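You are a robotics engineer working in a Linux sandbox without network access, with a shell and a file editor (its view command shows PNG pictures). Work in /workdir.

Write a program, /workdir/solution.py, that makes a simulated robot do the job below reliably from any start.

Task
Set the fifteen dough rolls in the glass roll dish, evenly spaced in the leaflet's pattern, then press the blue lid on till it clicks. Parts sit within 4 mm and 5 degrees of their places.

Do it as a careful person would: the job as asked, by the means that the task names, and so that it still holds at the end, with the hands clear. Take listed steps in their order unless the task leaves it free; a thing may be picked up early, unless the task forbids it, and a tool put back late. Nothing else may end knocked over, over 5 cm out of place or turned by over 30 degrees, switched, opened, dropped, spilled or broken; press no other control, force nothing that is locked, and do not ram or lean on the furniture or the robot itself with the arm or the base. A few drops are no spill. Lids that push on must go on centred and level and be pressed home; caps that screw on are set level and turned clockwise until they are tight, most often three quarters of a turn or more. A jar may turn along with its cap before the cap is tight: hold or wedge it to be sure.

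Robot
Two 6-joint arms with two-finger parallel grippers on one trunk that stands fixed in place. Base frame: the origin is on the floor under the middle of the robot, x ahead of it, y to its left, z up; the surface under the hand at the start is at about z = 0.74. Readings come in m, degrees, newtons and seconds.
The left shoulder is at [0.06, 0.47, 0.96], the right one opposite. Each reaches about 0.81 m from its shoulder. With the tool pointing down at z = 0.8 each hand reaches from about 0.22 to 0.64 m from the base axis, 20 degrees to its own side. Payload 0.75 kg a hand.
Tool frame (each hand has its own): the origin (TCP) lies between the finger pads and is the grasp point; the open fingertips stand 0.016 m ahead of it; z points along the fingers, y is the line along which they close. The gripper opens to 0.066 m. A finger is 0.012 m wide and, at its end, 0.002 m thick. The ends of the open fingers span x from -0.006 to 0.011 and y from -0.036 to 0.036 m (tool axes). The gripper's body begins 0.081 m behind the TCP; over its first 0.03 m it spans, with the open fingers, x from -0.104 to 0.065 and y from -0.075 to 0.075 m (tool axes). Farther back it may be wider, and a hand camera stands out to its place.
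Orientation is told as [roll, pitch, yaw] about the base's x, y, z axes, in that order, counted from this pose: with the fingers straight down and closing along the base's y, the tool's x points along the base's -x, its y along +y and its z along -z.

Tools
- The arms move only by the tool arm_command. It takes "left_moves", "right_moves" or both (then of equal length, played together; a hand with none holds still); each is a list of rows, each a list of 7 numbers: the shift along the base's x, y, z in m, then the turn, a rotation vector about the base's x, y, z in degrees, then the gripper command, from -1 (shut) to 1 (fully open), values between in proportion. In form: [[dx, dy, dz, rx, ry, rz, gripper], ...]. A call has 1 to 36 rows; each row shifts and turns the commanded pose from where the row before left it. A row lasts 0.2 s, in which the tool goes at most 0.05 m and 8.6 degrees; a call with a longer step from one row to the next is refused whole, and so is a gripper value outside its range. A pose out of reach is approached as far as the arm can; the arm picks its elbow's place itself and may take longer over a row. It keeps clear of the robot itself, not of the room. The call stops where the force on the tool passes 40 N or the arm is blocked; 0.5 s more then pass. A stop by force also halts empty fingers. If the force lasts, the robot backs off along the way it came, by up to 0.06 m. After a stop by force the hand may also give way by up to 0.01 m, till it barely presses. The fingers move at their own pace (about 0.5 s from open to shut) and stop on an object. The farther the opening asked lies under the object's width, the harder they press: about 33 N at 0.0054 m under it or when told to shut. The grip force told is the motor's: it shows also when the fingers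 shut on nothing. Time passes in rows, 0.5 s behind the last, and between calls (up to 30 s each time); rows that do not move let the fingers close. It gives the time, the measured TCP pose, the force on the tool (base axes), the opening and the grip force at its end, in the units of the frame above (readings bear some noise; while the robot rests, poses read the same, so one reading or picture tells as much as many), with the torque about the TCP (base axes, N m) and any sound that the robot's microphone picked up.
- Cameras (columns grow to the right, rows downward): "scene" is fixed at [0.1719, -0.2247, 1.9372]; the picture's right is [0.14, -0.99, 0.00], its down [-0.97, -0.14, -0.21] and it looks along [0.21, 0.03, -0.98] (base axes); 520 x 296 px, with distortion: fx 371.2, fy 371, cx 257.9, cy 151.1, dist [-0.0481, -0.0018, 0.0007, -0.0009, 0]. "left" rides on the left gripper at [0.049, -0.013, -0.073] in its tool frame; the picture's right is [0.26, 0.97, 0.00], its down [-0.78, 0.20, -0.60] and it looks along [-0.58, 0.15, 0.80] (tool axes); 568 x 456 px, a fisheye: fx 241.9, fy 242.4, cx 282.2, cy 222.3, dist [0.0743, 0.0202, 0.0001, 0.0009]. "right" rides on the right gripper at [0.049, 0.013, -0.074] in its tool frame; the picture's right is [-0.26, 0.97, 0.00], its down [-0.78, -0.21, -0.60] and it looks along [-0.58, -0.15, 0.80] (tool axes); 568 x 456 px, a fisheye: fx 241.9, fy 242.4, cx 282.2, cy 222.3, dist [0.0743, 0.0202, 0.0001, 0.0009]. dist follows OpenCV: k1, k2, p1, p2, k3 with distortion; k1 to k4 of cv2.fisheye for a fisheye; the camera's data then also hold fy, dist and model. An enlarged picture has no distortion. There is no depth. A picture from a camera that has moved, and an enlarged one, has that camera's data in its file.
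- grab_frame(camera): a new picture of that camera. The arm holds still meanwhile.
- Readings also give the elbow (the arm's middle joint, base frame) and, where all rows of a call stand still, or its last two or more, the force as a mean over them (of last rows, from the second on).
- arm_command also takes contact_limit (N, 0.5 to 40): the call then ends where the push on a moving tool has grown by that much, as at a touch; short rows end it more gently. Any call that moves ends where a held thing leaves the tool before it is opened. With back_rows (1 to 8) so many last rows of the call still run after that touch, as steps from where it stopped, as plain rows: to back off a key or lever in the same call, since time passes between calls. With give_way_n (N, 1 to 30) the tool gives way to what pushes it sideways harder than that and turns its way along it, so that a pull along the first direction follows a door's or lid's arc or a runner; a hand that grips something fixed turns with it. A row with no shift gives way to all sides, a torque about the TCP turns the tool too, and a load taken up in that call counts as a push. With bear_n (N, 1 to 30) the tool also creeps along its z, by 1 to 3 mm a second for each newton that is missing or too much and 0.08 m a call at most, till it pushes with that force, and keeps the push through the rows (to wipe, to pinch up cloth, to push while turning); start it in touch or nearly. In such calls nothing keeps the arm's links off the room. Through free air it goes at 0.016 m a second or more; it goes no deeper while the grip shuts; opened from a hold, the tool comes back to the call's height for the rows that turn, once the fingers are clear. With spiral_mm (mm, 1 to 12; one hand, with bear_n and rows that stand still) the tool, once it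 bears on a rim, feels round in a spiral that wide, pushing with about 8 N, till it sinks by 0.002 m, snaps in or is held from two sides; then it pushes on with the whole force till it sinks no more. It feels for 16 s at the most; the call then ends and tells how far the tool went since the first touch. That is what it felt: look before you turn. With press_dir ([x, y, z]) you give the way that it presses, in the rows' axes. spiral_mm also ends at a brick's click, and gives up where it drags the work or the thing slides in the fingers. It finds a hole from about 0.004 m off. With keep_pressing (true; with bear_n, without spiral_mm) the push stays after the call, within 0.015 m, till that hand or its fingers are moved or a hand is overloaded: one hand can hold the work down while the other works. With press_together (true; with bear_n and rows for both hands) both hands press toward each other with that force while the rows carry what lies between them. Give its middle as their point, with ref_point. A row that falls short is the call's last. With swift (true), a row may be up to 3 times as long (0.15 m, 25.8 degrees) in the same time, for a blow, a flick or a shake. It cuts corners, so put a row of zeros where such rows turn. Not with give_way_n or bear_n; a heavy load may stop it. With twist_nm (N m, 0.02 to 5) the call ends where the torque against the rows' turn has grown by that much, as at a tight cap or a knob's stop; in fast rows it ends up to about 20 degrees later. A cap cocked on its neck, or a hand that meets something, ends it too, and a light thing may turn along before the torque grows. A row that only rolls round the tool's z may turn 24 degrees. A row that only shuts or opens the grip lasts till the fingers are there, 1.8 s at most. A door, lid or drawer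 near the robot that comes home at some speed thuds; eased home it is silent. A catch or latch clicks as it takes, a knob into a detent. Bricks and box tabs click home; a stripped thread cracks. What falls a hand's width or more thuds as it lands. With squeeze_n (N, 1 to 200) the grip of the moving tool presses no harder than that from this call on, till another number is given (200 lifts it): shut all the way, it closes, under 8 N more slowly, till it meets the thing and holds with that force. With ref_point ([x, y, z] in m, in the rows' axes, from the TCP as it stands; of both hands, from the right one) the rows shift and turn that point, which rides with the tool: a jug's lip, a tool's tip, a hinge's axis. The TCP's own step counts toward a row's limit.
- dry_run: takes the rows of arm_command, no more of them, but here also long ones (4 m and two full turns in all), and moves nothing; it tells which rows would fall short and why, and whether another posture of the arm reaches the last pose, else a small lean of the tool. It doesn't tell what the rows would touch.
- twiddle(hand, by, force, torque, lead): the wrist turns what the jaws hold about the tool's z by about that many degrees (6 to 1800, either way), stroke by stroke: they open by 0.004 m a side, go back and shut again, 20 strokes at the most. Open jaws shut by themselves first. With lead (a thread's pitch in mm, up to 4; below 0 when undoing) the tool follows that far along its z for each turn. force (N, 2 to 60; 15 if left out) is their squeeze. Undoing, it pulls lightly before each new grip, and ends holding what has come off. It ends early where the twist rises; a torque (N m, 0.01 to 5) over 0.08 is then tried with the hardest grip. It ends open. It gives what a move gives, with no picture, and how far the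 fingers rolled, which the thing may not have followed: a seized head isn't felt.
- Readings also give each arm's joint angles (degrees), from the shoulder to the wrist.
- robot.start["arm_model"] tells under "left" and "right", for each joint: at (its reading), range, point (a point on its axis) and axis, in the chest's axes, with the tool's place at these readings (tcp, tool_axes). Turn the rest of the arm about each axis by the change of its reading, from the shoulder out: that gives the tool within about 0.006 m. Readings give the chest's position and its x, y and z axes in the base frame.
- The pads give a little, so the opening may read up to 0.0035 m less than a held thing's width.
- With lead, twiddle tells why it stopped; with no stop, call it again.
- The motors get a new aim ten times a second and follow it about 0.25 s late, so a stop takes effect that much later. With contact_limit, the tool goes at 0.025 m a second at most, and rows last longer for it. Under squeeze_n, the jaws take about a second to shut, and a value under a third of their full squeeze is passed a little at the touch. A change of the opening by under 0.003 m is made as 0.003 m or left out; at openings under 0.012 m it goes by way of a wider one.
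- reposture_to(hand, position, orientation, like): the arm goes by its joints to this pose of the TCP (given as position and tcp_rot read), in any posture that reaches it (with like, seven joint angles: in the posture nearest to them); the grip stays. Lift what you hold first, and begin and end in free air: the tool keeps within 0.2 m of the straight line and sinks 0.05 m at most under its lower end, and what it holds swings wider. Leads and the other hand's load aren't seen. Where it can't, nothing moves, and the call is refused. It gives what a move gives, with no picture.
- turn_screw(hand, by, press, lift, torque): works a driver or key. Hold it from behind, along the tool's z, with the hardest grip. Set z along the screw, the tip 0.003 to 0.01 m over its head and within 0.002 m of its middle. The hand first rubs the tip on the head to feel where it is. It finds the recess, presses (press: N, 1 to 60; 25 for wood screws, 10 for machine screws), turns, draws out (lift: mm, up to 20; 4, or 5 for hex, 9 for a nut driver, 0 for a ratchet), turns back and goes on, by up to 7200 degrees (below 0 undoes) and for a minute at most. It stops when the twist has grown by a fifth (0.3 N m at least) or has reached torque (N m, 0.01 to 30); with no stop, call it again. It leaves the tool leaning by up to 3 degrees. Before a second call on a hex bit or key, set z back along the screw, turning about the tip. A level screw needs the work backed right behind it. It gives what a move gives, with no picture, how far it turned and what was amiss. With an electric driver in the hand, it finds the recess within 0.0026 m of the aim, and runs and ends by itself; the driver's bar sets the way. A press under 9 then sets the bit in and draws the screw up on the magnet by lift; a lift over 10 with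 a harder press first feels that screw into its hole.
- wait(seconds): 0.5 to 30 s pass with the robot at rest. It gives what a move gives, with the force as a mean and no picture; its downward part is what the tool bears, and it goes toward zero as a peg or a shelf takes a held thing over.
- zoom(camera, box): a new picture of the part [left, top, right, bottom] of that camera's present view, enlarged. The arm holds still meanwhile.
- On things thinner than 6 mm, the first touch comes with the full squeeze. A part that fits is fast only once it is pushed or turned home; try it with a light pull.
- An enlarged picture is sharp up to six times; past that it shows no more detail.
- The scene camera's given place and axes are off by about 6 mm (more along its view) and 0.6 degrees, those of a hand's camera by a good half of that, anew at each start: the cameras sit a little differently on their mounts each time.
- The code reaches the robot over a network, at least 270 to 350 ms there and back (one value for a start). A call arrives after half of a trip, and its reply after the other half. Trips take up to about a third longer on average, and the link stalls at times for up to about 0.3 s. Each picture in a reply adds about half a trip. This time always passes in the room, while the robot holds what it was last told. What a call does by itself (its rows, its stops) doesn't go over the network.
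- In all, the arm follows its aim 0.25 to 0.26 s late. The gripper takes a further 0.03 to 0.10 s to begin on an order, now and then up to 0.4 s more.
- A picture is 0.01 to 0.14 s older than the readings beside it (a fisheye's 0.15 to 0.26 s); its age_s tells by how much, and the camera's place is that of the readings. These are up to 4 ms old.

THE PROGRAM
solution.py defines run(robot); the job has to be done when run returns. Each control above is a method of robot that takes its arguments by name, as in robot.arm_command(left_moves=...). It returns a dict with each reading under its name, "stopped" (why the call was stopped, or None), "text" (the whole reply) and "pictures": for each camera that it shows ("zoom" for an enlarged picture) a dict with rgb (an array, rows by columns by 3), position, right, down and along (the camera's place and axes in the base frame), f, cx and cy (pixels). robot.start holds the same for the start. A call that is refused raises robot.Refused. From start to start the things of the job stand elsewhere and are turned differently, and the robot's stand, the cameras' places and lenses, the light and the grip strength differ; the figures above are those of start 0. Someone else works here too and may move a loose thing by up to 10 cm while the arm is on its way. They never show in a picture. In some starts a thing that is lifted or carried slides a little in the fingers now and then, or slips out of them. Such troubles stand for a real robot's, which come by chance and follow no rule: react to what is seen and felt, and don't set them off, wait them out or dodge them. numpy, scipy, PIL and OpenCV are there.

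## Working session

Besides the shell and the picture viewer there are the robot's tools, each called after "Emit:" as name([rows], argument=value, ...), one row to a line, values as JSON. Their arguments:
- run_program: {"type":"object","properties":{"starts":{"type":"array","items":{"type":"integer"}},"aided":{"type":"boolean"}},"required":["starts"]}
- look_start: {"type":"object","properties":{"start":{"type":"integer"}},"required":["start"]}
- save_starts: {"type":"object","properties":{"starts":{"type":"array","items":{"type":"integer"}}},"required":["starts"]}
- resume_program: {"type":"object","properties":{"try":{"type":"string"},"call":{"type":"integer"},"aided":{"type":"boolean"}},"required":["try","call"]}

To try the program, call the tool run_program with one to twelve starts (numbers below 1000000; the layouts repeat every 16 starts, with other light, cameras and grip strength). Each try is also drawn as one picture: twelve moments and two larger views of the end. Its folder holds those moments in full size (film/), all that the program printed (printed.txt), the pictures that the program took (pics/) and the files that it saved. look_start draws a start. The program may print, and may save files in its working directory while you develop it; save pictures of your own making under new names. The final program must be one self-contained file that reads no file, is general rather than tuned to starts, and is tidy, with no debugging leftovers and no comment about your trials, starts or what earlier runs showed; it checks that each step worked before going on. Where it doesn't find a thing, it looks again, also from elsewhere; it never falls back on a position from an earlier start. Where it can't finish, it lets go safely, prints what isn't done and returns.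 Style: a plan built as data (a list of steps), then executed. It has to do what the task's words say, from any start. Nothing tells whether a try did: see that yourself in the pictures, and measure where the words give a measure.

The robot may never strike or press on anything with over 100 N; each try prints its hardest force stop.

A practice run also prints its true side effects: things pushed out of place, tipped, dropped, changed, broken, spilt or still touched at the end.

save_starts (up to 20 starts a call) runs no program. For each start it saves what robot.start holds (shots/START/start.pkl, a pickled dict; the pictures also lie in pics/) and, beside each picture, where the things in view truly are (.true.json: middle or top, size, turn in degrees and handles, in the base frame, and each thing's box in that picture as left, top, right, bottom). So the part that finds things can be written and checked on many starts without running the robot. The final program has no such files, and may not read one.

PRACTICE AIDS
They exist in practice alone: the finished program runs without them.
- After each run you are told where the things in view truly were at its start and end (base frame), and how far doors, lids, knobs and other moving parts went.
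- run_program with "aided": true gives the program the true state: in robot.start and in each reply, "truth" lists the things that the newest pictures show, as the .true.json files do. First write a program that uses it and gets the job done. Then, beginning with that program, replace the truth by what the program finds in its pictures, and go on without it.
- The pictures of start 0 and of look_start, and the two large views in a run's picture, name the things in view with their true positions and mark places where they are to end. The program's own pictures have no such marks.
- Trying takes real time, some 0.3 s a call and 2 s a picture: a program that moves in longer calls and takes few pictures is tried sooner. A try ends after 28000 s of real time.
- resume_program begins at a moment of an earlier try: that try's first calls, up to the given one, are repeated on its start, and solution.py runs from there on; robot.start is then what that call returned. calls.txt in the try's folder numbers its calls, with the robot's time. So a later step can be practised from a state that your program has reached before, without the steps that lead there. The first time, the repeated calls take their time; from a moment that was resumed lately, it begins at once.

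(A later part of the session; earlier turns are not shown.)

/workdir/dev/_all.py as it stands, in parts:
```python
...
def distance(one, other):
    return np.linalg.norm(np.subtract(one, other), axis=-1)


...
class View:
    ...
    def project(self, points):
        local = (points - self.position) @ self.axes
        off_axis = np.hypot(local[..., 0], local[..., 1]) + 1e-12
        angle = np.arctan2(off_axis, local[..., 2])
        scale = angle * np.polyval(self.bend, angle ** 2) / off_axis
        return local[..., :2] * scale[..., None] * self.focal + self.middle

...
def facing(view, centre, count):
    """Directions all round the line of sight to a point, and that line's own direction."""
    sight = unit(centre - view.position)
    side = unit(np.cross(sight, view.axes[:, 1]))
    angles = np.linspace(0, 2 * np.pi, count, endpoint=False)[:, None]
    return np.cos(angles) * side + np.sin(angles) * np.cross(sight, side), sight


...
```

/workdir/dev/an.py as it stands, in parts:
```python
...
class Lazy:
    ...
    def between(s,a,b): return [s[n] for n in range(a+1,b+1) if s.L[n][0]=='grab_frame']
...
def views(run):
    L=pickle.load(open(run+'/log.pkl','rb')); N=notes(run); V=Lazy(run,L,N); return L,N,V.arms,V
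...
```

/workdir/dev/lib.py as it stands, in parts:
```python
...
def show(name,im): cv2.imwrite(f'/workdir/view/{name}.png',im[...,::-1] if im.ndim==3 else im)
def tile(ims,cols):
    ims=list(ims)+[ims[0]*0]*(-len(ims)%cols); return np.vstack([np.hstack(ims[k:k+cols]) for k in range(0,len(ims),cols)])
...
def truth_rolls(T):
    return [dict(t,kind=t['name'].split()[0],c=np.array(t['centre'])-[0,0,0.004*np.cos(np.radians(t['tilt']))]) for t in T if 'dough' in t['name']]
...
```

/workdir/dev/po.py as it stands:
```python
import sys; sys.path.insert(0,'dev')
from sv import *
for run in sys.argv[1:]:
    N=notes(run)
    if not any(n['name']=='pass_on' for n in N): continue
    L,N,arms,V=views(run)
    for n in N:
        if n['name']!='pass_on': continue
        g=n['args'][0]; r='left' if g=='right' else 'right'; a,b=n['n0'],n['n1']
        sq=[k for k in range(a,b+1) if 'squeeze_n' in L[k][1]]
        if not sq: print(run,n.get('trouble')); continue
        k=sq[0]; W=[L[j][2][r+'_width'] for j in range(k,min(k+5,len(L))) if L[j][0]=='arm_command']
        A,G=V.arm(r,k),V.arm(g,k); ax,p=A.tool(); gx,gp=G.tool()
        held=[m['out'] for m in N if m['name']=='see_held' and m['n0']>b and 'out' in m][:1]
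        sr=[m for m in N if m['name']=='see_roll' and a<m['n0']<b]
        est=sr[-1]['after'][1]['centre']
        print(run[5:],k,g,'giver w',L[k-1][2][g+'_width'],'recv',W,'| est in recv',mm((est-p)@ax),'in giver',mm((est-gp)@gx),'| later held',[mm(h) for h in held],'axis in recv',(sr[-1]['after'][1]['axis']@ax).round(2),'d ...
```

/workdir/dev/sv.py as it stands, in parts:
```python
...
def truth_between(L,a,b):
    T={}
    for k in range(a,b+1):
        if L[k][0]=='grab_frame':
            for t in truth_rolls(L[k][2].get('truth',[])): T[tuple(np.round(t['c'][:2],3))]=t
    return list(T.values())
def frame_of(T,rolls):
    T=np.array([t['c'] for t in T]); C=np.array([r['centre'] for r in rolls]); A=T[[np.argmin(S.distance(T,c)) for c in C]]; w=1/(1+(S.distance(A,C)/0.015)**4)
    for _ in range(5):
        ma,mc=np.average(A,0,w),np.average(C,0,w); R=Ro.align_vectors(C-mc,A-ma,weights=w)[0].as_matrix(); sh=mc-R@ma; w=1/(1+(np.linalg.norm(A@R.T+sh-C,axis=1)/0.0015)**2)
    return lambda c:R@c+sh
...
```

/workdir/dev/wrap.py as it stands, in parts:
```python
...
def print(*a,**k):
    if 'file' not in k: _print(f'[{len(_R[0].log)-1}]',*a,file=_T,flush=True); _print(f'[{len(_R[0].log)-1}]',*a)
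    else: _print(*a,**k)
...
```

Emit:
run_program(starts=[110,97,105,98,102,111,101,104,100,107,103,109], aided=true)

```text
start 110: the program ran to its end; ended at 2747 s after 1167 calls; force stops 0; side effects: none; picture: runs/016_start110/film.png
truly, at the start (base frame, m): glass roll dish middle [0.361, -0.153, 0.767], turned -86.0 degrees; rye dough roll middle [0.294, 0.204, 0.77], turned 155.0 degrees; white dough roll middle [0.245, 0.118, 0.77], turned -40.0 degrees; poppy seed dough roll middle [0.536, 0.041, 0.758], turned 102.0 degrees; white dough roll middle [0.612, 0.299, 0.758], turned 31.0 degrees; rye dough roll middle [0.287, 0.347, 0.758], turned 55.0 degrees; white dough roll middle [0.456, 0.119, 0.77], turned 160.0 degrees; poppy seed dough roll middle [0.339, 0.108, 0.77], turned -70.0 degrees; rye dough roll middle [0.51, 0.364, 0.758], turned -169.0 degrees; poppy seed dough roll middle [0.631, 0.182, 0.758], turned 143.0 degrees; white dough roll middle [0.373, 0.27, 0.77], turned 169.0 degrees; rye dough roll middle [0.255, 0.277, 0.77], turned -75.0 degrees; white dough roll middle [0.523, 0.294, 0.77], turned -123.0 degrees; poppy seed dough roll middle [0.361, 0.342, 0.758], turned 116.0 degrees; white dough roll middle [0.623, 0.115, 0.758], turned -112.0 degrees; rye dough roll middle [0.407, 0.195, 0.77], turned 53.0 degrees
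truly, at the end (base frame, m): roll dish lid middle [0.361, -0.153, 0.811], turned 94.0 degrees; floured roll board middle [0.385, 0.19, 0.746], turned -90.0 degrees
[159] Trouble in step 'set roll 4': a white roll is not where it was.
[267] Trouble in step 'set roll 5': INJECTED drop of Roll at [ 0.281 -0.043  0.833] row 2/7.
[509] Trouble in step 'set roll 9': INJECTED drop of Roll at [0.256 0.104 0.808] row 2/8.
[793] Trouble in step 'set roll 15': a move of the left arm ended early: stopped in row 2 (right hand): the held thing left the tool; the commanded pose is now the measured one.
[794] Trouble in step 'put down what is held': a move of the left arm ended early: stopped in row 3 (right hand): the held thing left the tool; the commanded pose is now the measured one.
[799] Trouble in step 'put down what is held': the right hand has lost its hold.
[1052] Trouble in step 'lay the lid on the dish': INJECTED drop of Placement at [ 0.401 -0.513  0.909] row 6/45.
[1167] Done: the fifteen rolls are in the pattern and the lid has clicked.
calls 1168 cpu 163s

start 97: the program ran to its end; ended at 2417 s after 1027 calls; force stops 0; side effects: none; picture: runs/016_start97/film.png
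truly, at the start (base frame, m): glass roll dish middle [0.337, -0.216, 0.767], turned -89.0 degrees; rye dough roll middle [0.599, 0.275, 0.758], turned -159.0 degrees; white dough roll middle [0.218, 0.081, 0.77], turned -42.0 degrees; poppy seed dough roll middle [0.276, 0.307, 0.758], turned -93.0 degrees; white dough roll middle [0.352, 0.244, 0.77], turned -34.0 degrees; rye dough roll middle [0.435, 0.219, 0.77], turned -94.0 degrees; white dough roll middle [0.373, 0.057, 0.77], turned -73.0 degrees; poppy seed dough roll middle [0.291, 0.148, 0.77], turned -152.0 degrees; rye dough roll middle [0.45, 0.086, 0.77], turned 9.0 degrees; poppy seed dough roll middle [0.508, 0.317, 0.758], turned -48.0 degrees; white dough roll middle [0.367, 0.313, 0.758], turned 175.0 degrees; rye dough roll middle [0.554, 0.056, 0.764], turned 136.0 degrees; white dough roll middle [0.544, -0.018, 0.758], turned 96.0 degrees; poppy seed dough roll middle [0.26, 0.235, 0.77], turned -60.0 degrees; white dough roll middle [0.547, -0.128, 0.758], turned 165.0 degrees; rye dough roll middle [0.57, 0.149, 0.758], turned -68.0 degrees
truly, at the end (base frame, m): roll dish lid middle [0.337, -0.216, 0.811], turned 90.0 degrees; floured roll board middle [0.361, 0.148, 0.746], turned -92.0 degrees
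[190] Trouble in step 'set roll 5': INJECTED drop of Roll at [ 0.539 -0.013  0.847] row 7/8.
[328] Trouble in step 'set roll 7': a poppy roll is not where it was.
[412] Trouble in step 'set roll 8': INJECTED drop of Roll at [0.272 0.072 0.858] row 11/13.
[909] Trouble in step 'lay the lid on the dish': INJECTED drop of Placement at [ 0.407 -0.566  0.863] row 11/42.
[1027] Done: the fifteen rolls are in the pattern and the lid has clicked.
calls 1028 cpu 125s

start 105: the program ran to its end; ended at 2848 s after 1238 calls; force stops 0; side effects: none; picture: runs/016_start105/film.png
truly, at the start (base frame, m): glass roll dish middle [0.375, -0.15, 0.767], turned -90.0 degrees; rye dough roll middle [0.455, 0.261, 0.77], turned -90.0 degrees; white dough roll middle [0.298, 0.351, 0.758], turned -96.0 degrees; poppy seed dough roll middle [0.468, 0.333, 0.758], turned -180.0 degrees; white dough roll middle [0.582, 0.224, 0.764], turned -99.0 degrees; rye dough roll middle [0.245, 0.264, 0.77], turned 110.0 degrees; white dough roll middle [0.534, -0.001, 0.758], turned -176.0 degrees; poppy seed dough roll middle [0.49, 0.164, 0.77], turned 176.0 degrees; rye dough roll middle [0.37, 0.36, 0.758], turned -7.0 degrees; poppy seed dough roll middle [0.588, 0.329, 0.758], turned -99.0 degrees; white dough roll middle [0.241, 0.193, 0.77], turned 0.0 degrees; rye dough roll middle [0.607, 0.083, 0.76], turned 95.0 degrees; white dough roll middle [0.387, 0.147, 0.77], turned 109.0 degrees; poppy seed dough roll middle [0.312, 0.262, 0.77], turned 150.0 degrees; white dough roll middle [0.284, 0.092, 0.77], turned 137.0 degrees; rye dough roll middle [0.55, -0.099, 0.758], turned -51.0 degrees
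truly, at the end (base frame, m): roll dish lid middle [0.376, -0.15, 0.811], turned 90.0 degrees; floured roll board middle [0.385, 0.19, 0.746], turned -90.0 degrees
[144] Trouble in step 'set roll 4': a white roll is not where it was.
[228] Trouble in step 'set roll 5': INJECTED drop of Roll at [0.386 0.149 0.841] row 4/8.
[332] Trouble in step 'set roll 6': INJECTED drop of Roll at [0.257 0.107 0.852] row 5/8.
[1125] Trouble in step 'lay the lid on the dish': INJECTED drop of Placement at [ 0.41  -0.537  0.862] row 17/45.
[1238] Done: the fifteen rolls are in the pattern and the lid has clicked.
calls 1239 cpu 161s

start 98: the program ran to its end; ended at 1812 s after 804 calls; force stops 0; side effects: none; picture: runs/016_start98/film.png
truly, at the start (base frame, m): glass roll dish middle [0.366, -0.363, 0.767], turned -92.0 degrees; rye dough roll middle [0.616, 0.071, 0.758], turned 150.0 degrees; white dough roll middle [0.245, -0.082, 0.77], turned -40.0 degrees; poppy seed dough roll middle [0.616, -0.086, 0.758], turned 139.0 degrees; white dough roll middle [0.388, -0.012, 0.77], turned 81.0 degrees; rye dough roll middle [0.245, 0.064, 0.77], turned 110.0 degrees; white dough roll middle [0.583, -0.336, 0.758], turned -2.0 degrees; poppy seed dough roll middle [0.546, -0.161, 0.758], turned -80.0 degrees; rye dough roll middle [0.568, -0.236, 0.758], turned -41.0 degrees; poppy seed dough roll middle [0.541, -0.083, 0.77], turned -109.0 degrees; white dough roll middle [0.241, -0.007, 0.77], turned 0.0 degrees; rye dough roll middle [0.312, -0.084, 0.77], turned 50.0 degrees; white dough roll middle [0.463, 0.163, 0.758], turned 162.0 degrees; poppy seed dough roll middle [0.309, 0.155, 0.758], turned -47.0 degrees; white dough roll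 middle [0.425, -0.094, 0.77], turned -168.0 degrees; rye dough roll middle [0.494, -0.011, 0.77], turned 176.0 degrees
truly, at the end (base frame, m): roll dish lid middle [0.366, -0.363, 0.811], turned 89.0 degrees
[104] Trouble in step 'set roll 3': INJECTED drop of Roll at [ 0.264 -0.1    0.859] row 7/22.
[261] Trouble in step 'set roll 8': INJECTED drop of Roll at [ 0.294 -0.435  0.853] row 18/24.
[659] Trouble in step 'lay the lid on the dish': INJECTED drop of Placement at [ 0.407 -0.694  0.864] row 25/41.
[804] Done: the fifteen rolls are in the pattern and the lid has clicked.
calls 805 cpu 86s

start 102: the program ran to its end; ended at 2129 s after 916 calls; force stops 0; side effects: none; picture: runs/016_start102/film.png
truly, at the start (base frame, m): glass roll dish middle [0.333, -0.3, 0.767], turned -86.0 degrees; rye dough roll middle [0.428, 0.14, 0.77], turned 76.0 degrees; white dough roll middle [0.245, -0.032, 0.77], turned -40.0 degrees; poppy seed dough roll middle [0.528, 0.037, 0.77], turned 10.0 degrees; white dough roll middle [0.385, 0.214, 0.758], turned 177.0 degrees; rye dough roll middle [0.252, 0.183, 0.758], turned -71.0 degrees; white dough roll middle [0.598, 0.077, 0.758], turned 147.0 degrees; poppy seed dough roll middle [0.482, 0.216, 0.758], turned 159.0 degrees; rye dough roll middle [0.61, 0.167, 0.758], turned 152.0 degrees; poppy seed dough roll middle [0.367, 0.037, 0.77], turned -55.0 degrees; white dough roll middle [0.292, 0.082, 0.77], turned -95.0 degrees; rye dough roll middle [0.559, -0.109, 0.758], turned 168.0 degrees; white dough roll middle [0.527, 0.115, 0.77], turned 100.0 degrees; poppy seed dough roll middle [0.358, 0.11, 0.77], turned 102.0 degrees; white dough roll middle [0.315, -0.033,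 0.77], turned 14.0 degrees; rye dough roll middle [0.454, -0.033, 0.77], turned -96.0 degrees
truly, at the end (base frame, m): roll dish lid middle [0.333, -0.301, 0.811], turned -86.0 degrees
[174] Trouble in step 'set roll 5': INJECTED drop of Roll at [0.305 0.03  0.862] row 4/20.
[237] Trouble in step 'set roll 5': INJECTED drop of Roll at [0.303 0.033 0.861] row 0/16.
[292] Trouble in step 'set roll 5': a white roll is not where it was.
[771] Trouble in step 'lay the lid on the dish': INJECTED drop of Placement at [ 0.377 -0.549  0.906] row 28/42.
[916] Done: the fifteen rolls are in the pattern and the lid has clicked.
calls 917 cpu 98s

start 111: the program ran to its end; ended at 2450 s after 1050 calls; force stops 0; side effects: none; picture: runs/016_start111/film.png
truly, at the start (base frame, m): glass roll dish middle [0.373, -0.203, 0.767], turned -92.0 degrees; rye dough roll middle [0.415, 0.3, 0.758], turned -121.0 degrees; white dough roll middle [0.245, 0.068, 0.77], turned -40.0 degrees; poppy seed dough roll middle [0.558, -0.146, 0.758], turned -106.0 degrees; white dough roll middle [0.386, 0.217, 0.77], turned 60.0 degrees; rye dough roll middle [0.245, 0.214, 0.77], turned 110.0 degrees; white dough roll middle [0.608, 0.093, 0.758], turned 139.0 degrees; poppy seed dough roll middle [0.316, 0.137, 0.77], turned -150.0 degrees; rye dough roll middle [0.561, 0.161, 0.77], turned 95.0 degrees; poppy seed dough roll middle [0.585, -0.036, 0.758], turned -89.0 degrees; white dough roll middle [0.283, 0.297, 0.758], turned -50.0 degrees; rye dough roll middle [0.312, 0.066, 0.77], turned 50.0 degrees; white dough roll middle [0.587, 0.264, 0.758], turned 38.0 degrees; poppy seed dough roll middle [0.312, 0.212, 0.77], turned 150.0 degrees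; white dough roll middle [0.49, 0.159, 0.77], turned -67.0 degrees; rye dough roll middle [0.475, 0.086, 0.77], turned -171.0 degrees
truly, at the end (base frame, m): roll dish lid middle [0.373, -0.203, 0.811], turned 89.0 degrees; floured roll board middle [0.385, 0.14, 0.746], turned -90.0 degrees
[233] Trouble in step 'set roll 7': INJECTED drop of Roll at [0.275 0.063 0.828] row 3/8.
[375] Trouble in step 'set roll 9': INJECTED drop of Roll at [0.491 0.159 0.86 ] row 1/14.
[477] Trouble in step 'set roll 10': a white roll is not where it was.
[903] Trouble in step 'lay the lid on the dish': INJECTED drop of Placement at [ 0.408 -0.596  0.86 ] row 19/40.
[1050] Done: the fifteen rolls are in the pattern and the lid has clicked.
calls 1051 cpu 135s

start 101: the program ran to its end; ended at 2902 s after 1245 calls; force stops 0; side effects: none; picture: runs/016_start101/film.png
truly, at the start (base frame, m): glass roll dish middle [0.408, -0.213, 0.767], turned -89.0 degrees; rye dough roll middle [0.386, 0.31, 0.758], turned 16.0 degrees; white dough roll middle [0.284, 0.066, 0.77], turned -41.0 degrees; poppy seed dough roll middle [0.602, -0.097, 0.758], turned -142.0 degrees; white dough roll middle [0.427, 0.214, 0.77], turned 59.0 degrees; rye dough roll middle [0.286, 0.213, 0.77], turned 109.0 degrees; white dough roll middle [0.621, -0.201, 0.758], turned 32.0 degrees; poppy seed dough roll middle [0.355, 0.135, 0.77], turned -151.0 degrees; rye dough roll middle [0.424, 0.138, 0.77], turned -101.0 degrees; poppy seed dough roll middle [0.625, 0.129, 0.763], turned -119.0 degrees; white dough roll middle [0.379, 0.06, 0.77], turned 78.0 degrees; rye dough roll middle [0.453, 0.285, 0.758], turned -3.0 degrees; white dough roll middle [0.644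, 0.208, 0.758], turned 5.0 degrees; poppy seed dough roll middle [0.319, 0.283, 0.758], turned -83.0 degrees; white dough roll middle [0.486, 0.036, 0.77], turned -109.0 degrees; rye dough roll middle [0.574, 0.322, 0.758], turned 5.0 degrees
truly, at the end (base frame, m): roll dish lid middle [0.409, -0.213, 0.811], turned 91.0 degrees
[45] Trouble in step 'look the table over': the dish was not found.
[130] Trouble in step 'set roll 2': INJECTED drop of Roll at [ 0.414 -0.155  0.898] row 17/22.
[205] Trouble in step 'set roll 3': a white roll is not where it was.
[381] Trouble in step 'set roll 7': INJECTED drop of Roll at [ 0.411 -0.156  0.905] row 16/22.
[1125] Trouble in step 'lay the lid on the dish': INJECTED drop of Placement at [ 0.409 -0.571  0.863] row 7/42.
[1245] Done: the fifteen rolls are in the pattern and the lid has clicked.
calls 1246 cpu 160s

start 104: the program ran to its end; ended at 2403 s after 1102 calls; force stops 0; side effects: none; picture: runs/016_start104/film.png
truly, at the start (base frame, m): glass roll dish middle [0.357, -0.36, 0.767], turned -92.0 degrees; rye dough roll middle [0.454, -0.01, 0.77], turned 91.0 degrees; white dough roll middle [0.304, -0.089, 0.77], turned 112.0 degrees; poppy seed dough roll middle [0.614, -0.056, 0.758], turned -99.0 degrees; white dough roll middle [0.356, 0.148, 0.758], turned 78.0 degrees; rye dough roll middle [0.268, 0.145, 0.758], turned 80.0 degrees; white dough roll middle [0.385, -0.096, 0.77], turned 0.0 degrees; poppy seed dough roll middle [0.379, -0.027, 0.77], turned 139.0 degrees; rye dough roll middle [0.46, 0.052, 0.77], turned 13.0 degrees; poppy seed dough roll middle [0.456, -0.097, 0.77], turned -30.0 degrees; white dough roll middle [0.241, -0.007, 0.77], turned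 0.0 degrees; rye dough roll middle [0.553, -0.197, 0.758], turned 42.0 degrees; white dough roll middle [0.527, 0.146, 0.758], turned -108.0 degrees; poppy seed dough roll middle [0.343, 0.073, 0.77], turned -151.0 degrees; white dough roll middle [0.445, 0.157, 0.758], turned -146.0 degrees; rye dough roll middle [0.603, 0.057, 0.758], turned 79.0 degrees
truly, at the end (base frame, m): roll dish lid middle [0.359, -0.358, 0.811], turned 87.0 degrees
[101] Trouble in step 'set roll 3': a white roll is not where it was.
[330] Trouble in step 'set roll 10': INJECTED drop of Roll at [0.311 0.002 0.841] row 2/7.
[434] Trouble in step 'set roll 10': INJECTED drop of Roll at [ 0.421 -0.247  0.858] row 6/8.
[713] Trouble in step 'set roll 11': the rolls do not come to rest at their places.
[979] Trouble in step 'lay the lid on the dish': INJECTED drop of Placement at [ 0.407 -0.726  0.903] row 10/43.
[1102] Done: the fifteen rolls are in the pattern and the lid has clicked.
calls 1103 cpu 116s

start 100: the program ran to its end; ended at 1987 s after 871 calls; force stops 0; side effects: none; picture: runs/016_start100/film.png
truly, at the start (base frame, m): glass roll dish middle [0.375, -0.35, 0.767], turned -90.0 degrees; rye dough roll middle [0.47, 0.143, 0.758], turned 126.0 degrees; white dough roll middle [0.245, -0.082, 0.77], turned -40.0 degrees; poppy seed dough roll middle [0.619, -0.072, 0.758], turned 17.0 degrees; white dough roll middle [0.43, 0.038, 0.77], turned 19.0 degrees; rye dough roll middle [0.301, 0.068, 0.77], turned -25.0 degrees; white dough roll middle [0.521, -0.111, 0.77], turned 106.0 degrees; poppy seed dough roll middle [0.542, 0.056, 0.77], turned -16.0 degrees; rye dough roll middle [0.43, -0.111, 0.77], turned -171.0 degrees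; poppy seed dough roll middle [0.549, 0.162, 0.758], turned -140.0 degrees; white dough roll middle [0.241, -0.007, 0.77], turned 0.0 degrees; rye dough roll middle [0.386, -0.039, 0.77], turned -155.0 degrees; white dough roll middle [0.368, 0.141, 0.758], turned -158.0 degrees; poppy seed dough roll middle [0.253, 0.145, 0.758], turned -76.0 degrees; white dough roll middle [0.538, -0.225, 0.758], turned -140.0 degrees; rye dough roll middle [0.457, -0.042, 0.77], turned -87.0 degrees
truly, at the end (base frame, m): roll dish lid middle [0.375, -0.35, 0.811], turned 90.0 degrees
[109] Trouble in step 'set roll 3': INJECTED drop of Roll at [ 0.305 -0.237  0.841] row 1/7.
[283] Trouble in step 'set roll 7': INJECTED drop of Roll at [ 0.432 -0.469  0.821] row 3/7.
[707] Trouble in step 'lay the lid on the dish': INJECTED drop of Placement at [ 0.382 -0.436  0.866] row 32/40.
[871] Done: the fifteen rolls are in the pattern and the lid has clicked.
calls 872 cpu 89s

start 107: the program ran to its end; ended at 1984 s after 860 calls; force stops 0; side effects: none; picture: runs/016_start107/film.png
truly, at the start (base frame, m): glass roll dish middle [0.339, -0.246, 0.767], turned -95.0 degrees; rye dough roll middle [0.461, 0.11, 0.77], turned -4.0 degrees; white dough roll middle [0.359, 0.239, 0.758], turned 97.0 degrees; poppy seed dough roll middle [0.599, 0.146, 0.758], turned -95.0 degrees; white dough roll middle [0.568, 0.245, 0.758], turned 94.0 degrees; rye dough roll middle [0.245, 0.164, 0.77], turned 110.0 degrees; white dough roll middle [0.42, 0.021, 0.77], turned 93.0 degrees; poppy seed dough roll middle [0.316, 0.087, 0.77], turned -150.0 degrees; rye dough roll middle [0.427, 0.232, 0.758], turned -177.0 degrees; poppy seed dough roll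 middle [0.545, -0.052, 0.758], turned 50.0 degrees; white dough roll middle [0.241, 0.093, 0.77], turned 0.0 degrees; rye dough roll middle [0.312, 0.016, 0.77], turned 50.0 degrees; white dough roll middle [0.539, 0.04, 0.77], turned 138.0 degrees; poppy seed dough roll middle [0.256, 0.233, 0.758], turned 6.0 degrees; white dough roll middle [0.531, -0.139, 0.758], turned -2.0 degrees; rye dough roll middle [0.379, 0.166, 0.77], turned -29.0 degrees
truly, at the end (base frame, m): roll dish lid middle [0.339, -0.246, 0.811], turned -95.0 degrees
[146] Trouble in step 'set roll 4': INJECTED drop of Roll at [ 0.406 -0.191  0.822] row 3/7.
[203] Trouble in step 'set roll 5': a poppy roll is not where it was.
[404] Trouble in step 'set roll 9': INJECTED drop of Roll at [0.294 0.025 0.861] row 6/8.
[736] Trouble in step 'lay the lid on the dish': INJECTED drop of Placement at [ 0.442 -0.669  0.86 ] row 5/42.
[860] Done: the fifteen rolls are in the pattern and the lid has clicked.
calls 861 cpu 101s

start 103: the program ran to its end; ended at 2039 s after 896 calls; force stops 0; side effects: none; picture: runs/016_start103/film.png
truly, at the start (base frame, m): glass roll dish middle [0.365, -0.247, 0.767], turned -90.0 degrees; rye dough roll middle [0.502, 0.177, 0.77], turned 75.0 degrees; white dough roll middle [0.431, 0.006, 0.77], turned 162.0 degrees; poppy seed dough roll middle [0.511, 0.101, 0.77], turned 91.0 degrees; white dough roll middle [0.386, 0.167, 0.77], turned 60.0 degrees; rye dough roll middle [0.245, 0.164, 0.77], turned 110.0 degrees; white dough roll middle [0.608, 0.125, 0.758], turned -78.0 degrees; poppy seed dough roll middle [0.297, 0.239, 0.758], turned -120.0 degrees; rye dough roll middle [0.416, 0.091, 0.77], turned -130.0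 degrees; poppy seed dough roll middle [0.565, -0.151, 0.758], turned -90.0 degrees; white dough roll middle [0.241, 0.093, 0.77], turned 0.0 degrees; rye dough roll middle [0.312, 0.016, 0.77], turned 50.0 degrees; white dough roll middle [0.517, 0.267, 0.758], turned 153.0 degrees; poppy seed dough roll middle [0.312, 0.162, 0.77], turned 150.0 degrees; white dough roll middle [0.588, 0.217, 0.758], turned 97.0 degrees; rye dough roll middle [0.416, 0.237, 0.758], turned 168.0 degrees
truly, at the end (base frame, m): roll dish lid middle [0.365, -0.247, 0.811], turned 91.0 degrees
[113] Trouble in step 'set roll 3': INJECTED drop of Roll at [ 0.56  -0.153  0.835] row 5/8.
[205] Trouble in step 'set roll 4': INJECTED drop of Roll at [ 0.392 -0.346  0.914] row 17/18.
[744] Trouble in step 'lay the lid on the dish': INJECTED drop of Placement at [ 0.413 -0.622  0.91 ] row 19/44.
[896] Done: the fifteen rolls are in the pattern and the lid has clicked.
calls 897 cpu 95s

start 109: the program ran to its end; ended at 1907 s after 829 calls; force stops 0; side effects: none; picture: runs/016_start109/film.png
truly, at the start (base frame, m): glass roll dish middle [0.325, -0.2, 0.767], turned -90.0 degrees; rye dough roll middle [0.563, 0.263, 0.758], turned 173.0 degrees; white dough roll middle [0.366, 0.284, 0.758], turned -97.0 degrees; poppy seed dough roll middle [0.465, 0.135, 0.77], turned 10.0 degrees; white dough roll middle [0.446, 0.07, 0.77], turned 4.0 degrees; rye dough roll middle [0.217, 0.115, 0.77], turned 12.0 degrees; white dough roll middle [0.469, 0.232, 0.77], turned 74.0 degrees; poppy seed dough roll middle [0.566, 0.05, 0.758], turned 85.0 degrees; rye dough roll middle [0.235, 0.044, 0.77], turned -104.0 degrees; poppy seed dough roll middle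 [0.535, -0.103, 0.758], turned 5.0 degrees; white dough roll middle [0.22, 0.286, 0.758], turned 0.0 degrees; rye dough roll middle [0.491, -0.022, 0.758], turned 76.0 degrees; white dough roll middle [0.562, 0.117, 0.758], turned 121.0 degrees; poppy seed dough roll middle [0.576, 0.198, 0.758], turned 79.0 degrees; white dough roll middle [0.379, 0.07, 0.77], turned -147.0 degrees; rye dough roll middle [0.296, 0.296, 0.758], turned 156.0 degrees
truly, at the end (base frame, m): roll dish lid middle [0.325, -0.2, 0.811], turned -90.0 degrees; floured roll board middle [0.322, 0.137, 0.746], turned -90.0 degrees
[148] Trouble in step 'set roll 5': INJECTED drop of Roll at [ 0.326 -0.085  0.823] row 3/7.
[374] Trouble in step 'set roll 10': INJECTED drop of Roll at [0.564 0.117 0.843] row 5/8.
[708] Trouble in step 'lay the lid on the dish': INJECTED drop of Placement at [ 0.34  -0.622  0.906] row 6/32.
[829] Done: the fifteen rolls are in the pattern and the lid has clicked.
calls 830 cpu 99s
```

```bash
cd /workdir; timeout 400 python3 dev/score.py runs/016_*; timeout 150 python3 dev/po.py runs/016_*
```

```text
016_start100 n 15 ok 15 err max 1.4 rms 1.1 mean [0.6 0.3] | calls 872 surveys 5 takes 24 redo 5 dishlooks 1 pass 1 | seat ['2.7 -0.4 2.6 t0.8', '-0.6 0.2 -1.0 t0.4']
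016_start101 n 15 ok 15 err max 2.7 rms 1.8 mean [0.9 0.4] | calls 1246 surveys 9 takes 32 redo 5 dishlooks 3 pass 2 | seat ['0.8 -0.7 2.4 t0.6', '-0.3 0.2 -1.2 t0.1']
016_start102 n 15 ok 15 err max 2.8 rms 1.3 mean [ 0.6 -0.3] | calls 917 surveys 5 takes 25 redo 1 dishlooks 6 pass 0 | seat ['2.2 0.0 1.8 t0.2', '-0.5 1.1 -0.5 t0.4']
016_start103 n 15 ok 15 err max 2.0 rms 1.1 mean [-0.6 -0.1] | calls 897 surveys 4 takes 27 redo 3 dishlooks 4 pass 0 | seat ['2.4 0.8 2.9 t0.8', '0.6 0.6 -1.2 t0.2']
016_start104 n 15 ok 15 err max 2.3 rms 1.1 mean [ 0.1 -0.1] | calls 1103 surveys 6 takes 34 redo 12 dishlooks 1 pass 0 | seat ['1.2 1.0 2.3 t0.6', '-0.4 1.2 -1.0 t0.0']
016_start105 n 15 ok 15 err max 2.0 rms 1.3 mean [0.1 0.5] | calls 1239 surveys 8 takes 35 redo 5 dishlooks 1 pass 1 | seat ['1.9 -0.4 2.8 t0.6', '1.7 0.4 -0.7 t0.6']
016_start107 n 15 ok 15 err max 2.0 rms 1.3 mean [-0.7 -0.2] | calls 861 surveys 5 takes 25 redo 1 dishlooks 3 pass 0 | seat ['0.6 -0.7 2.1 t0.5', '0.5 1.2 -0.5 t0.3']
016_start109 n 15 ok 15 err max 2.0 rms 1.1 mean [-0.4  0.3] | calls 830 surveys 4 takes 27 redo 2 dishlooks 0 pass 0 | seat ['2.3 0.5 2.5 t0.5', '-0.2 0.6 -0.3 t0.9']
016_start110 n 15 ok 15 err max 3.3 rms 1.4 mean [ 0.3 -0.2] | calls 1168 surveys 7 takes 37 redo 5 dishlooks 0 pass 2 | seat ['1.5 0.6 2.2 t0.9', '0.2 -0.4 -0.4 t1.2']
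016_start111 n 15 ok 15 err max 2.1 rms 1.3 mean [ 0.1 -0.4] | calls 1051 surveys 6 takes 30 redo 2 dishlooks 2 pass 1 | seat ['1.6 -0.0 3.0 t0.5', '-0.1 0.9 -1.2 t0.1']
016_start97 n 15 ok 15 err max 2.1 rms 1.5 mean [-0.9  0.1] | calls 1028 surveys 6 takes 29 redo 2 dishlooks 3 pass 0 | seat ['1.6 -0.1 0.9 t0.4', '0.5 0.8 0.2 t0.5']
016_start98 n 15 ok 15 err max 1.5 rms 1.1 mean [-0.1 -0. ] | calls 805 surveys 5 takes 22 redo 2 dishlooks 1 pass 1 | seat ['1.4 0.8 2.5 t0.7', '-0.7 0.4 -0.7 t0.6']
016_start100 354 right giver w 0.0394 recv [0.0419, 0.0387, 0.039, 0.039, 0.039] | est in recv 0.9 -0.4 9.4 in giver 1.8 -0.3 9.5 | later held ['1.8 -0.0 8.8'] axis in recv [ 0.32 -0.03 -0.95] dt 5.5 
016_start101 473 right giver w 0.037 recv [0.0429, 0.038, 0.0376, 0.0376, 0.0376] | est in recv 2.0 -0.1 9.1 in giver 2.8 -4.2 5.9 | later held ['1.6 -0.0 8.2'] axis in recv [ 0.17 -0.08 -0.98] dt 5.5 
016_start101 968 left giver w 0.0389 recv [0.0419, 0.038, 0.038, 0.038, 0.038] | est in recv 2.8 0.2 10.0 in giver -1.7 0.2 10.2 | later held ['-0.3 0.0 6.1'] axis in recv [ 0.03 -0.01 -1.  ] dt 5.5 
016_start105 829 left giver w 0.0397 recv [0.0418, 0.04, 0.04, 0.04, 0.04] | est in recv 1.2 0.2 8.2 in giver -2.4 1.5 8.1 | later held ['1.2 0.0 9.6'] axis in recv [ 0.3  -0.1  -0.95] dt 5.5 
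016_start110 792 left giver w 0.0374 recv [0.041, 0.0361, 0.0158, 0.0, 0.0] | est in recv 1.9 0.6 7.4 in giver -1.1 -3.1 15.6 | later held ['2.0 -0.0 9.5'] axis in recv [-0.13 -0.   -0.99] dt 2.0 a move of the left a
016_start110 904 right giver w 0.0382 recv [0.0422, 0.0386, 0.0386, 0.0386, 0.0386] | est in recv 1.5 -1.0 7.4 in giver -1.1 -1.9 13.3 | later held ['1.5 0.0 8.1'] axis in recv [ 0.65  0.17 -0.74] dt 5.5 
016_start111 794 left giver w 0.0382 recv [0.0418, 0.0372, 0.0374, 0.0374, 0.0374] | est in recv 3.1 -0.4 9.3 in giver -1.8 2.4 6.8 | later held ['3.8 -0.0 8.7'] axis in recv [ 0.51 -0.57 -0.64] dt 5.5 
016_start98 351 right giver w 0.0386 recv [0.043, 0.0394, 0.0396, 0.0396, 0.0396] | est in recv 2.2 -0.3 9.0 in giver 2.8 -2.2 13.6 | later held ['3.7 0.0 9.8'] axis in recv [ 0.31 -0.4  -0.86] dt 5.4 
```

```bash
cd /workdir && timeout 100 python3 dev/an.py runs/016_start110 760 945 | cut -c1-200; echo; timeout 100 python3 dev/an.py runs/016_start104 420 800 | grep -v trim | cut -c1-160
```

```text
      760-761 trim r err 0.8 -1.2 -0.8 
  763-772 leave right [ 6. -4. 53.] -> [ 0.352 -0.152  0.76 ] 
    765-765 see_held -1.1 -0.0 5.1 
    765-765 see_dish 352.2 -151.4 795.6 94.26 
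      766-766 trim r err 0.3 -0.6 3.9 
      767-768 trim r err -0.1 0.3 0.1 
    769-769 see_held -1.7 -0.0 5.5 
      769-769 trim r err 0.3 0.8 -0.2 
    773-773 see_roll rye moved 0.4 1.5 0.0 
773-793 set_aside  !! a move of the left arm ended early: stopped in row 2 (right hand): the held thing left the tool; the commanded pose is now the measured one
  773-782 take left poppy [0.621 0.185 0.763] [ -9. -17.  15.] 
775-781 close_in  
    776-776 see_roll poppy moved -1.0 0.2 -0.0 
      777-777 trim l err 0.5 0.3 -0.2 
    778-778 see_roll poppy moved -0.4 -0.2 -0.0 
      779-780 trim l err -0.9 0.1 -1.6 
782-793 pass_on  !! a move of the left arm ended early: stopped in row 2 (right hand): the held thing left the tool; the commanded pose is now the measured one
786-792 close_in  
    787-787 see_roll poppy moved 4.8 -6.3 -2.1 
      788-788 trim r err 0.1 0.2 -0.4 
    789-789 see_roll poppy moved 0.4 -0.1 6.0 
      790-791 trim r err 0.4 0.1 -0.9 
793-794 put_down  !! a move of the left arm ended early: stopped in row 3 (right hand): the held thing left the tool; the commanded pose is now the measured one
794-799 put_down  !! the right hand has lost its hold
795-799 put_on_board  !! the right hand has lost its hold
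  796-799 leave right [ 14.   3. 101.] -> [0.256 0.107 0.766] !! the right hand has lost its hold
    799-799 see_held  !! the right hand has lost its hold
799-800 put_down  
800-800 uncover_dish  
800-852 survey  
852-871 carry_to_place  
  852-860 take right poppy [ 0.341 -0.108  0.759] [ 12.   7. 118.] 
853-859 close_in  
    854-854 see_roll poppy moved 0.6 -0.2 0.0 
      855-855 trim r err -0.2 -0.7 -0.2 
    856-856 see_roll poppy moved -0.1 -0.4 -0.0 
      857-858 trim r err 0.3 0.7 0.1 
  860-870 leave right [ 14.   3. 101.] -> [ 0.356 -0.21   0.759] 
    862-862 see_held 2.0 -0.0 9.5 
    862-862 see_dish 351.9 -151.6 795.1 94.36 
      863-863 trim r err -1.0 -0.3 2.5 
      864-865 trim r err 1.0 0.2 0.4 
    866-866 see_held 1.6 -0.0 9.0 
      866-867 trim r err -0.1 -0.1 0.9 
    871-871 see_roll poppy moved -0.3 0.4 0.0 
871-871 carry_to_place  
871-886 set_aside  
  871-878 take right white [ 0.335 -0.027  0.76 ] [  0.   0. 112.] 
872-877 close_in  
    873-873 see_roll white moved 0.1 0.0 0.0 
      874-874 trim r err 1.1 0.7 0.4 
    875-875 see_roll white moved -0.3 0.4 0.0 
      876-876 trim r err -0.8 -1.1 1.4 
878-886 put_on_board  
  878-886 leave right [14.  1. 94.] -> [0.265 0.106 0.766] 
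    880-880 see_held 1.8 -0.0 7.4 
      881-881 trim r err 0.3 -0.3 2.4 
      882-883 trim r err -0.3 -0.9 -0.9 
886-886 carry_to_place  
886-916 set_aside  
  886-894 take right poppy [ 0.369 -0.053  0.767] [15. 12. -7.] 
887-893 close_in  
    888-888 see_roll poppy moved 0.0 -0.1 -0.0 
      889-889 trim r err -1.4 0.9 1.3 
    890-890 see_roll poppy moved -0.2 0.2 -0.0 
      891-892 trim r err -0.9 -0.7 -0.8 
894-906 pass_on  
898-904 close_in  
    899-899 see_roll poppy moved 3.8 6.0 -1.1 
      900-900 trim l err 0.0 -0.2 -1.4 
    901-901 see_roll poppy moved 0.0 -2.1 -0.3 
      902-903 trim l err 0.1 -0.1 -1.0 
906-916 put_on_board  
  907-916 leave left [ 23.  26. -42.] -> [0.325 0.177 0.766] 
    909-909 see_held 1.5 0.0 8.1 
      910-910 trim l err 0.3 0.2 1.6 
      911-913 trim l err -0.2 0.2 -0.8 
916-968 survey  

    423-423 see_roll rye moved -2.2 1.4 0.0 
423-434 carry_to_place  !! INJECTED drop of Roll at [ 0.421 -0.247  0.858] row 6/8
  423-434 take right rye [ 0.418 -0.248  0.758] [ 5. -5. 50.] !! INJECTED drop of Roll at [ 0.421 -0.247  0.858] row 6/8
424-431 close_in  
    425-425 see_roll rye moved 0.1 -0.2 -0.0 
    427-427 see_roll rye moved -0.2 0.1 0.0 
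434-435 put_down  
435-435 uncover_dish  
435-487 survey  
487-487 carry_to_place  
487-509 set_aside  
  487-501 take right rye [ 0.427 -0.243  0.759] [ 15.  -2. -34.] 
488-500 close_in  
    489-489 see_roll rye moved 0.4 0.0 0.0 
    491-491 see_roll rye moved -0.0 -0.1 0.0 
501-509 put_on_board  
  501-509 leave right [-5.  4. 52.] -> [ 0.321 -0.057  0.766] 
    503-503 see_held -0.6 0.0 7.0 
509-527 carry_to_place  
  509-517 take right rye [ 0.321 -0.057  0.766] [ 5. -4. 52.] 
510-516 close_in  
    511-511 see_roll rye moved 1.2 -2.5 0.0 
    513-513 see_roll rye moved -0.0 0.1 0.0 
  517-526 leave right [ 5. -5. 44.] -> [ 0.42  -0.249  0.759] 
    519-519 see_held 2.0 0.0 9.0 
    519-519 see_dish 351.0 -361.8 795.1 87.49 
    522-522 see_held 2.3 0.0 9.2 
    527-527 see_roll rye moved -0.7 0.8 0.0 
527-565 carry_to_place  
  527-539 take right white [0.353 0.146 0.755] [ 25. -12.  65.] 
528-538 close_in  
    529-529 see_roll white moved -0.7 -0.2 0.0 
    531-531 see_roll white moved 0.0 -0.5 0.0 
  539-564 leave right [-28.   4. -98.] -> [ 0.346 -0.478  0.759] 
    542-542 see_held 5.4 -0.0 11.6 
    542-552 see_dish 352.8 -360.3 795.2 86.99 
    557-557 see_held 5.0 -0.0 10.4 
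    565-565 see_roll white moved -0.5 -0.5 0.0 
565-586 carry_to_place  
  565-574 take right rye [ 0.28  -0.474  0.759] [-9. 11. 41.] 
566-573 close_in  
    567-567 see_roll rye moved 1.4 2.8 -0.0 
    570-570 see_roll rye moved 0.1 0.1 -0.0 
  574-585 leave right [-9. 11. 41.] -> [ 0.283 -0.473  0.759] 
    576-576 see_held 1.5 -0.0 10.2 
    576-576 see_dish 352.8 -360.3 795.2 86.99 
    582-582 see_held 1.4 -0.0 10.2 
    586-586 see_roll rye moved -0.9 1.1 -0.0 
586-607 carry_to_place  
  586-597 take right poppy [ 0.286 -0.359  0.757] [ 12.  17. -34.] 
587-596 close_in  
    588-588 see_roll poppy moved 2.1 3.0 0.0 
    592-592 see_roll poppy moved -0.4 0.1 -0.0 
  597-606 leave right [ 13.  16. -40.] -> [ 0.289 -0.357  0.759] 
    599-599 see_held 1.1 0.0 10.0 
    599-599 see_dish 352.8 -360.3 795.2 86.99 
    603-603 see_held 1.8 0.0 9.8 
    607-607 see_roll poppy moved 0.7 0.8 -0.0 
607-625 carry_to_place  
  607-615 take right white [ 0.288 -0.302  0.76 ] [-8. 11. 36.] 
608-614 close_in  
    609-609 see_roll white moved 2.2 2.6 0.0 
    611-611 see_roll white moved -0.1 0.4 0.0 
  615-624 leave right [ 10.   9. -48.] -> [ 0.292 -0.299  0.759] 
    617-617 see_held 0.7 0.0 6.9 
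    617-617 see_dish 352.8 -360.3 795.2 86.99 
    621-621 see_held 0.4 0.0 7.3 
    625-625 see_roll white moved -0.4 -0.2 0.0 
625-644 carry_to_place  
  625-633 take right white [ 0.345 -0.478  0.759] [ 0.  0. 82.] 
626-632 close_in  
    627-627 see_roll white moved -0.6 0.3 0.0 
    629-629 see_roll white moved -0.2 -0.2 0.0 
  633-643 leave right [  0.   0. -91.] -> [ 0.347 -0.476  0.759] 
    636-636 see_held 2.0 0.0 8.1 
    636-636 see_dish 352.8 -360.3 795.2 86.99 
    640-640 see_held 1.9 -0.0 8.6 
    644-644 see_roll white moved 0.5 -0.2 0.0 
644-663 carry_to_place  
  644-652 take right rye [ 0.35  -0.363  0.759] [  0.   0. -52.] 
645-651 close_in  
    646-646 see_roll rye moved 2.3 1.5 -0.0 
    648-648 see_roll rye moved 0.3 -0.0 -0.0 
  652-662 leave right [  0.   0. -51.] -> [ 0.353 -0.36   0.759] 
    654-654 see_held 1.0 0.0 8.8 
    654-654 see_dish 352.8 -360.3 795.2 86.99 
    659-659 see_held 1.2 0.0 9.0 
    663-663 see_roll rye moved 0.1 1.1 -0.0 
663-689 carry_to_place  
  663-675 take right rye [ 0.292 -0.244  0.759] [ 10.  10. 134.] 
665-674 close_in  
    666-666 see_roll rye moved 2.7 2.4 -0.0 
    668-668 see_roll rye moved -0.1 -0.0 -0.0 
  675-688 leave right [ 11.   9. 128.] -> [ 0.295 -0.241  0.759] 
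    677-677 see_held 0.4 -0.0 8.0 
    677-677 see_dish 352.8 -360.3 795.2 86.99 
    684-684 see_held 0.7 0.0 8.5 
    689-689 see_roll rye moved -0.8 0.6 -0.0 
689-713 carry_to_place  
  689-701 take right poppy [ 0.354 -0.304  0.759] [  0.   0. -55.] 
691-700 close_in  
    692-692 see_roll poppy moved 2.7 1.7 0.0 
    697-697 see_roll poppy moved -0.0 -0.2 -0.0 
  701-712 leave right [  0.   0. -54.] -> [ 0.356 -0.302  0.759] 
    703-703 see_held 1.7 0.0 9.5 
    703-703 see_dish 352.8 -360.3 795.2 86.99 
    709-709 see_held 1.2 0.0 9.0 
    713-713 see_roll poppy moved 1.3 1.5 0.0 
713-713 put_down  
713-713 uncover_dish  
713-765 survey  
765-785 carry_to_place  
  765-774 take right rye [ 0.419 -0.249  0.759] [ 5. -5. 50.] 
766-773 close_in  
    767-767 see_roll rye moved 0.1 0.5 0.0 
    770-770 see_roll rye moved 0.1 -0.1 0.0 
  774-784 leave right [ 5. -5. 43.] -> [ 0.423 -0.248  0.758] 
    776-776 see_held 2.1 0.0 8.7 
    776-776 see_dish 352.7 -360.5 793.9 87.00 
    781-781 see_held 2.0 0.0 8.8 
    785-785 see_roll rye moved 0.3 -0.5 0.0 
785-809 carry_to_place  
  785-795 take right poppy [ 0.609 -0.06   0.754] [ 21. -28.  37.] 
786-794 close_in  
    787-787 see_roll poppy moved -0.0 -0.2 -0.0 
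    789-789 see_roll poppy moved -0.1 0.1 -0.0 
  795-808 leave right [-35.  -2. -86.] -> [ 0.35  -0.418  0.758] 
    797-797 see_held -0.0 -0.0 9.3 
    797-797 see_dish 352.7 -360.5 793.9 87.00 
```

```bash
cd /workdir && cat > dev/ho.py <<'EOF'
import sys; sys.path.insert(0,'dev')
from sv import *
run=sys.argv[1]; L,N,arms,V=views(run); ims=[]
for p in [n for n in N if n['name']=='pass_on'][int(sys.argv[2]):][:1]:
    a,b=p['n0'],p['n1']; sv_=[n for n in N if n['name']=='survey' and 'trouble' not in n and n['n0']<a][-1]; f=frame_of(truth_between(L,sv_['n0'],sv_['n1']),sv_['scene']['rolls'])
    sr=[m for m in N if m['name']=='see_roll' and a<m['n0']<b]; print([(m['args'][1]['centre'],m['after'][1]['centre'],m['after'][1]['axis']) for m in sr])
    for v in V.between(a,b):
        T=[t for t in truth_rolls(v.truth) if t['c'][2]>0.85]; print(v.n,[(f(t['c']),t['tilt']) for t in T],v.position)
        c=sr[0]['args'][1]['centre']; K=4; q=v.project(c).round().astype(int); x0,y0=np.maximum(q-65,0); im=cv2.resize(v.rgb[y0:y0+130,x0:x0+130],None,fx=K,fy=K,interpolation=cv2.INTER_CUBIC); im=cv2.copyMakeBorder(im,0,520-im.shape[0],0,520-im.shape[1],0)
        for c,col in (sr[0]['args'][1]['centre'],(255,0,0)),(sr[0]['after'][1]['centre'],(255,255,0)),(sr[-1]['after'][1]['centre'],(0,255,0)):
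            r,s=S.facing(v,c,36); t=S.RADIUS/S.distance(c,v.position)
            for w in v.project(c+S.RADIUS*(r*np.sqrt(1-t*t)-t*s)): cv2.circle(im,tuple(((w-[x0,y0]+0.5)*K).round().astype(int).tolist()),2,col,-1)
        cv2.putText(im,str(v.n),(5,20),0,0.7,(255,255,0),2); ims.append(im)
show('a',tile(ims,2))
EOF
timeout 200 python3 dev/ho.py runs/016_start110 0
```

```text
[(array([0.3931, 0.0013, 0.9322]), array([ 0.3979, -0.005 ,  0.93  ]), array([ 0.0028, -0.9907, -0.1357])), (array([ 0.3979, -0.005 ,  0.93  ]), array([ 0.3983, -0.005 ,  0.936 ]), array([ 0.0028, -0.9907, -0.1357]))]
787 [(array([ 0.3935, -0.004 ,  0.9322]), 102)] [ 0.4058 -0.1656  0.9802]
789 [(array([ 0.3935, -0.004 ,  0.9322]), 102)] [ 0.4095 -0.1249  0.9775]
```

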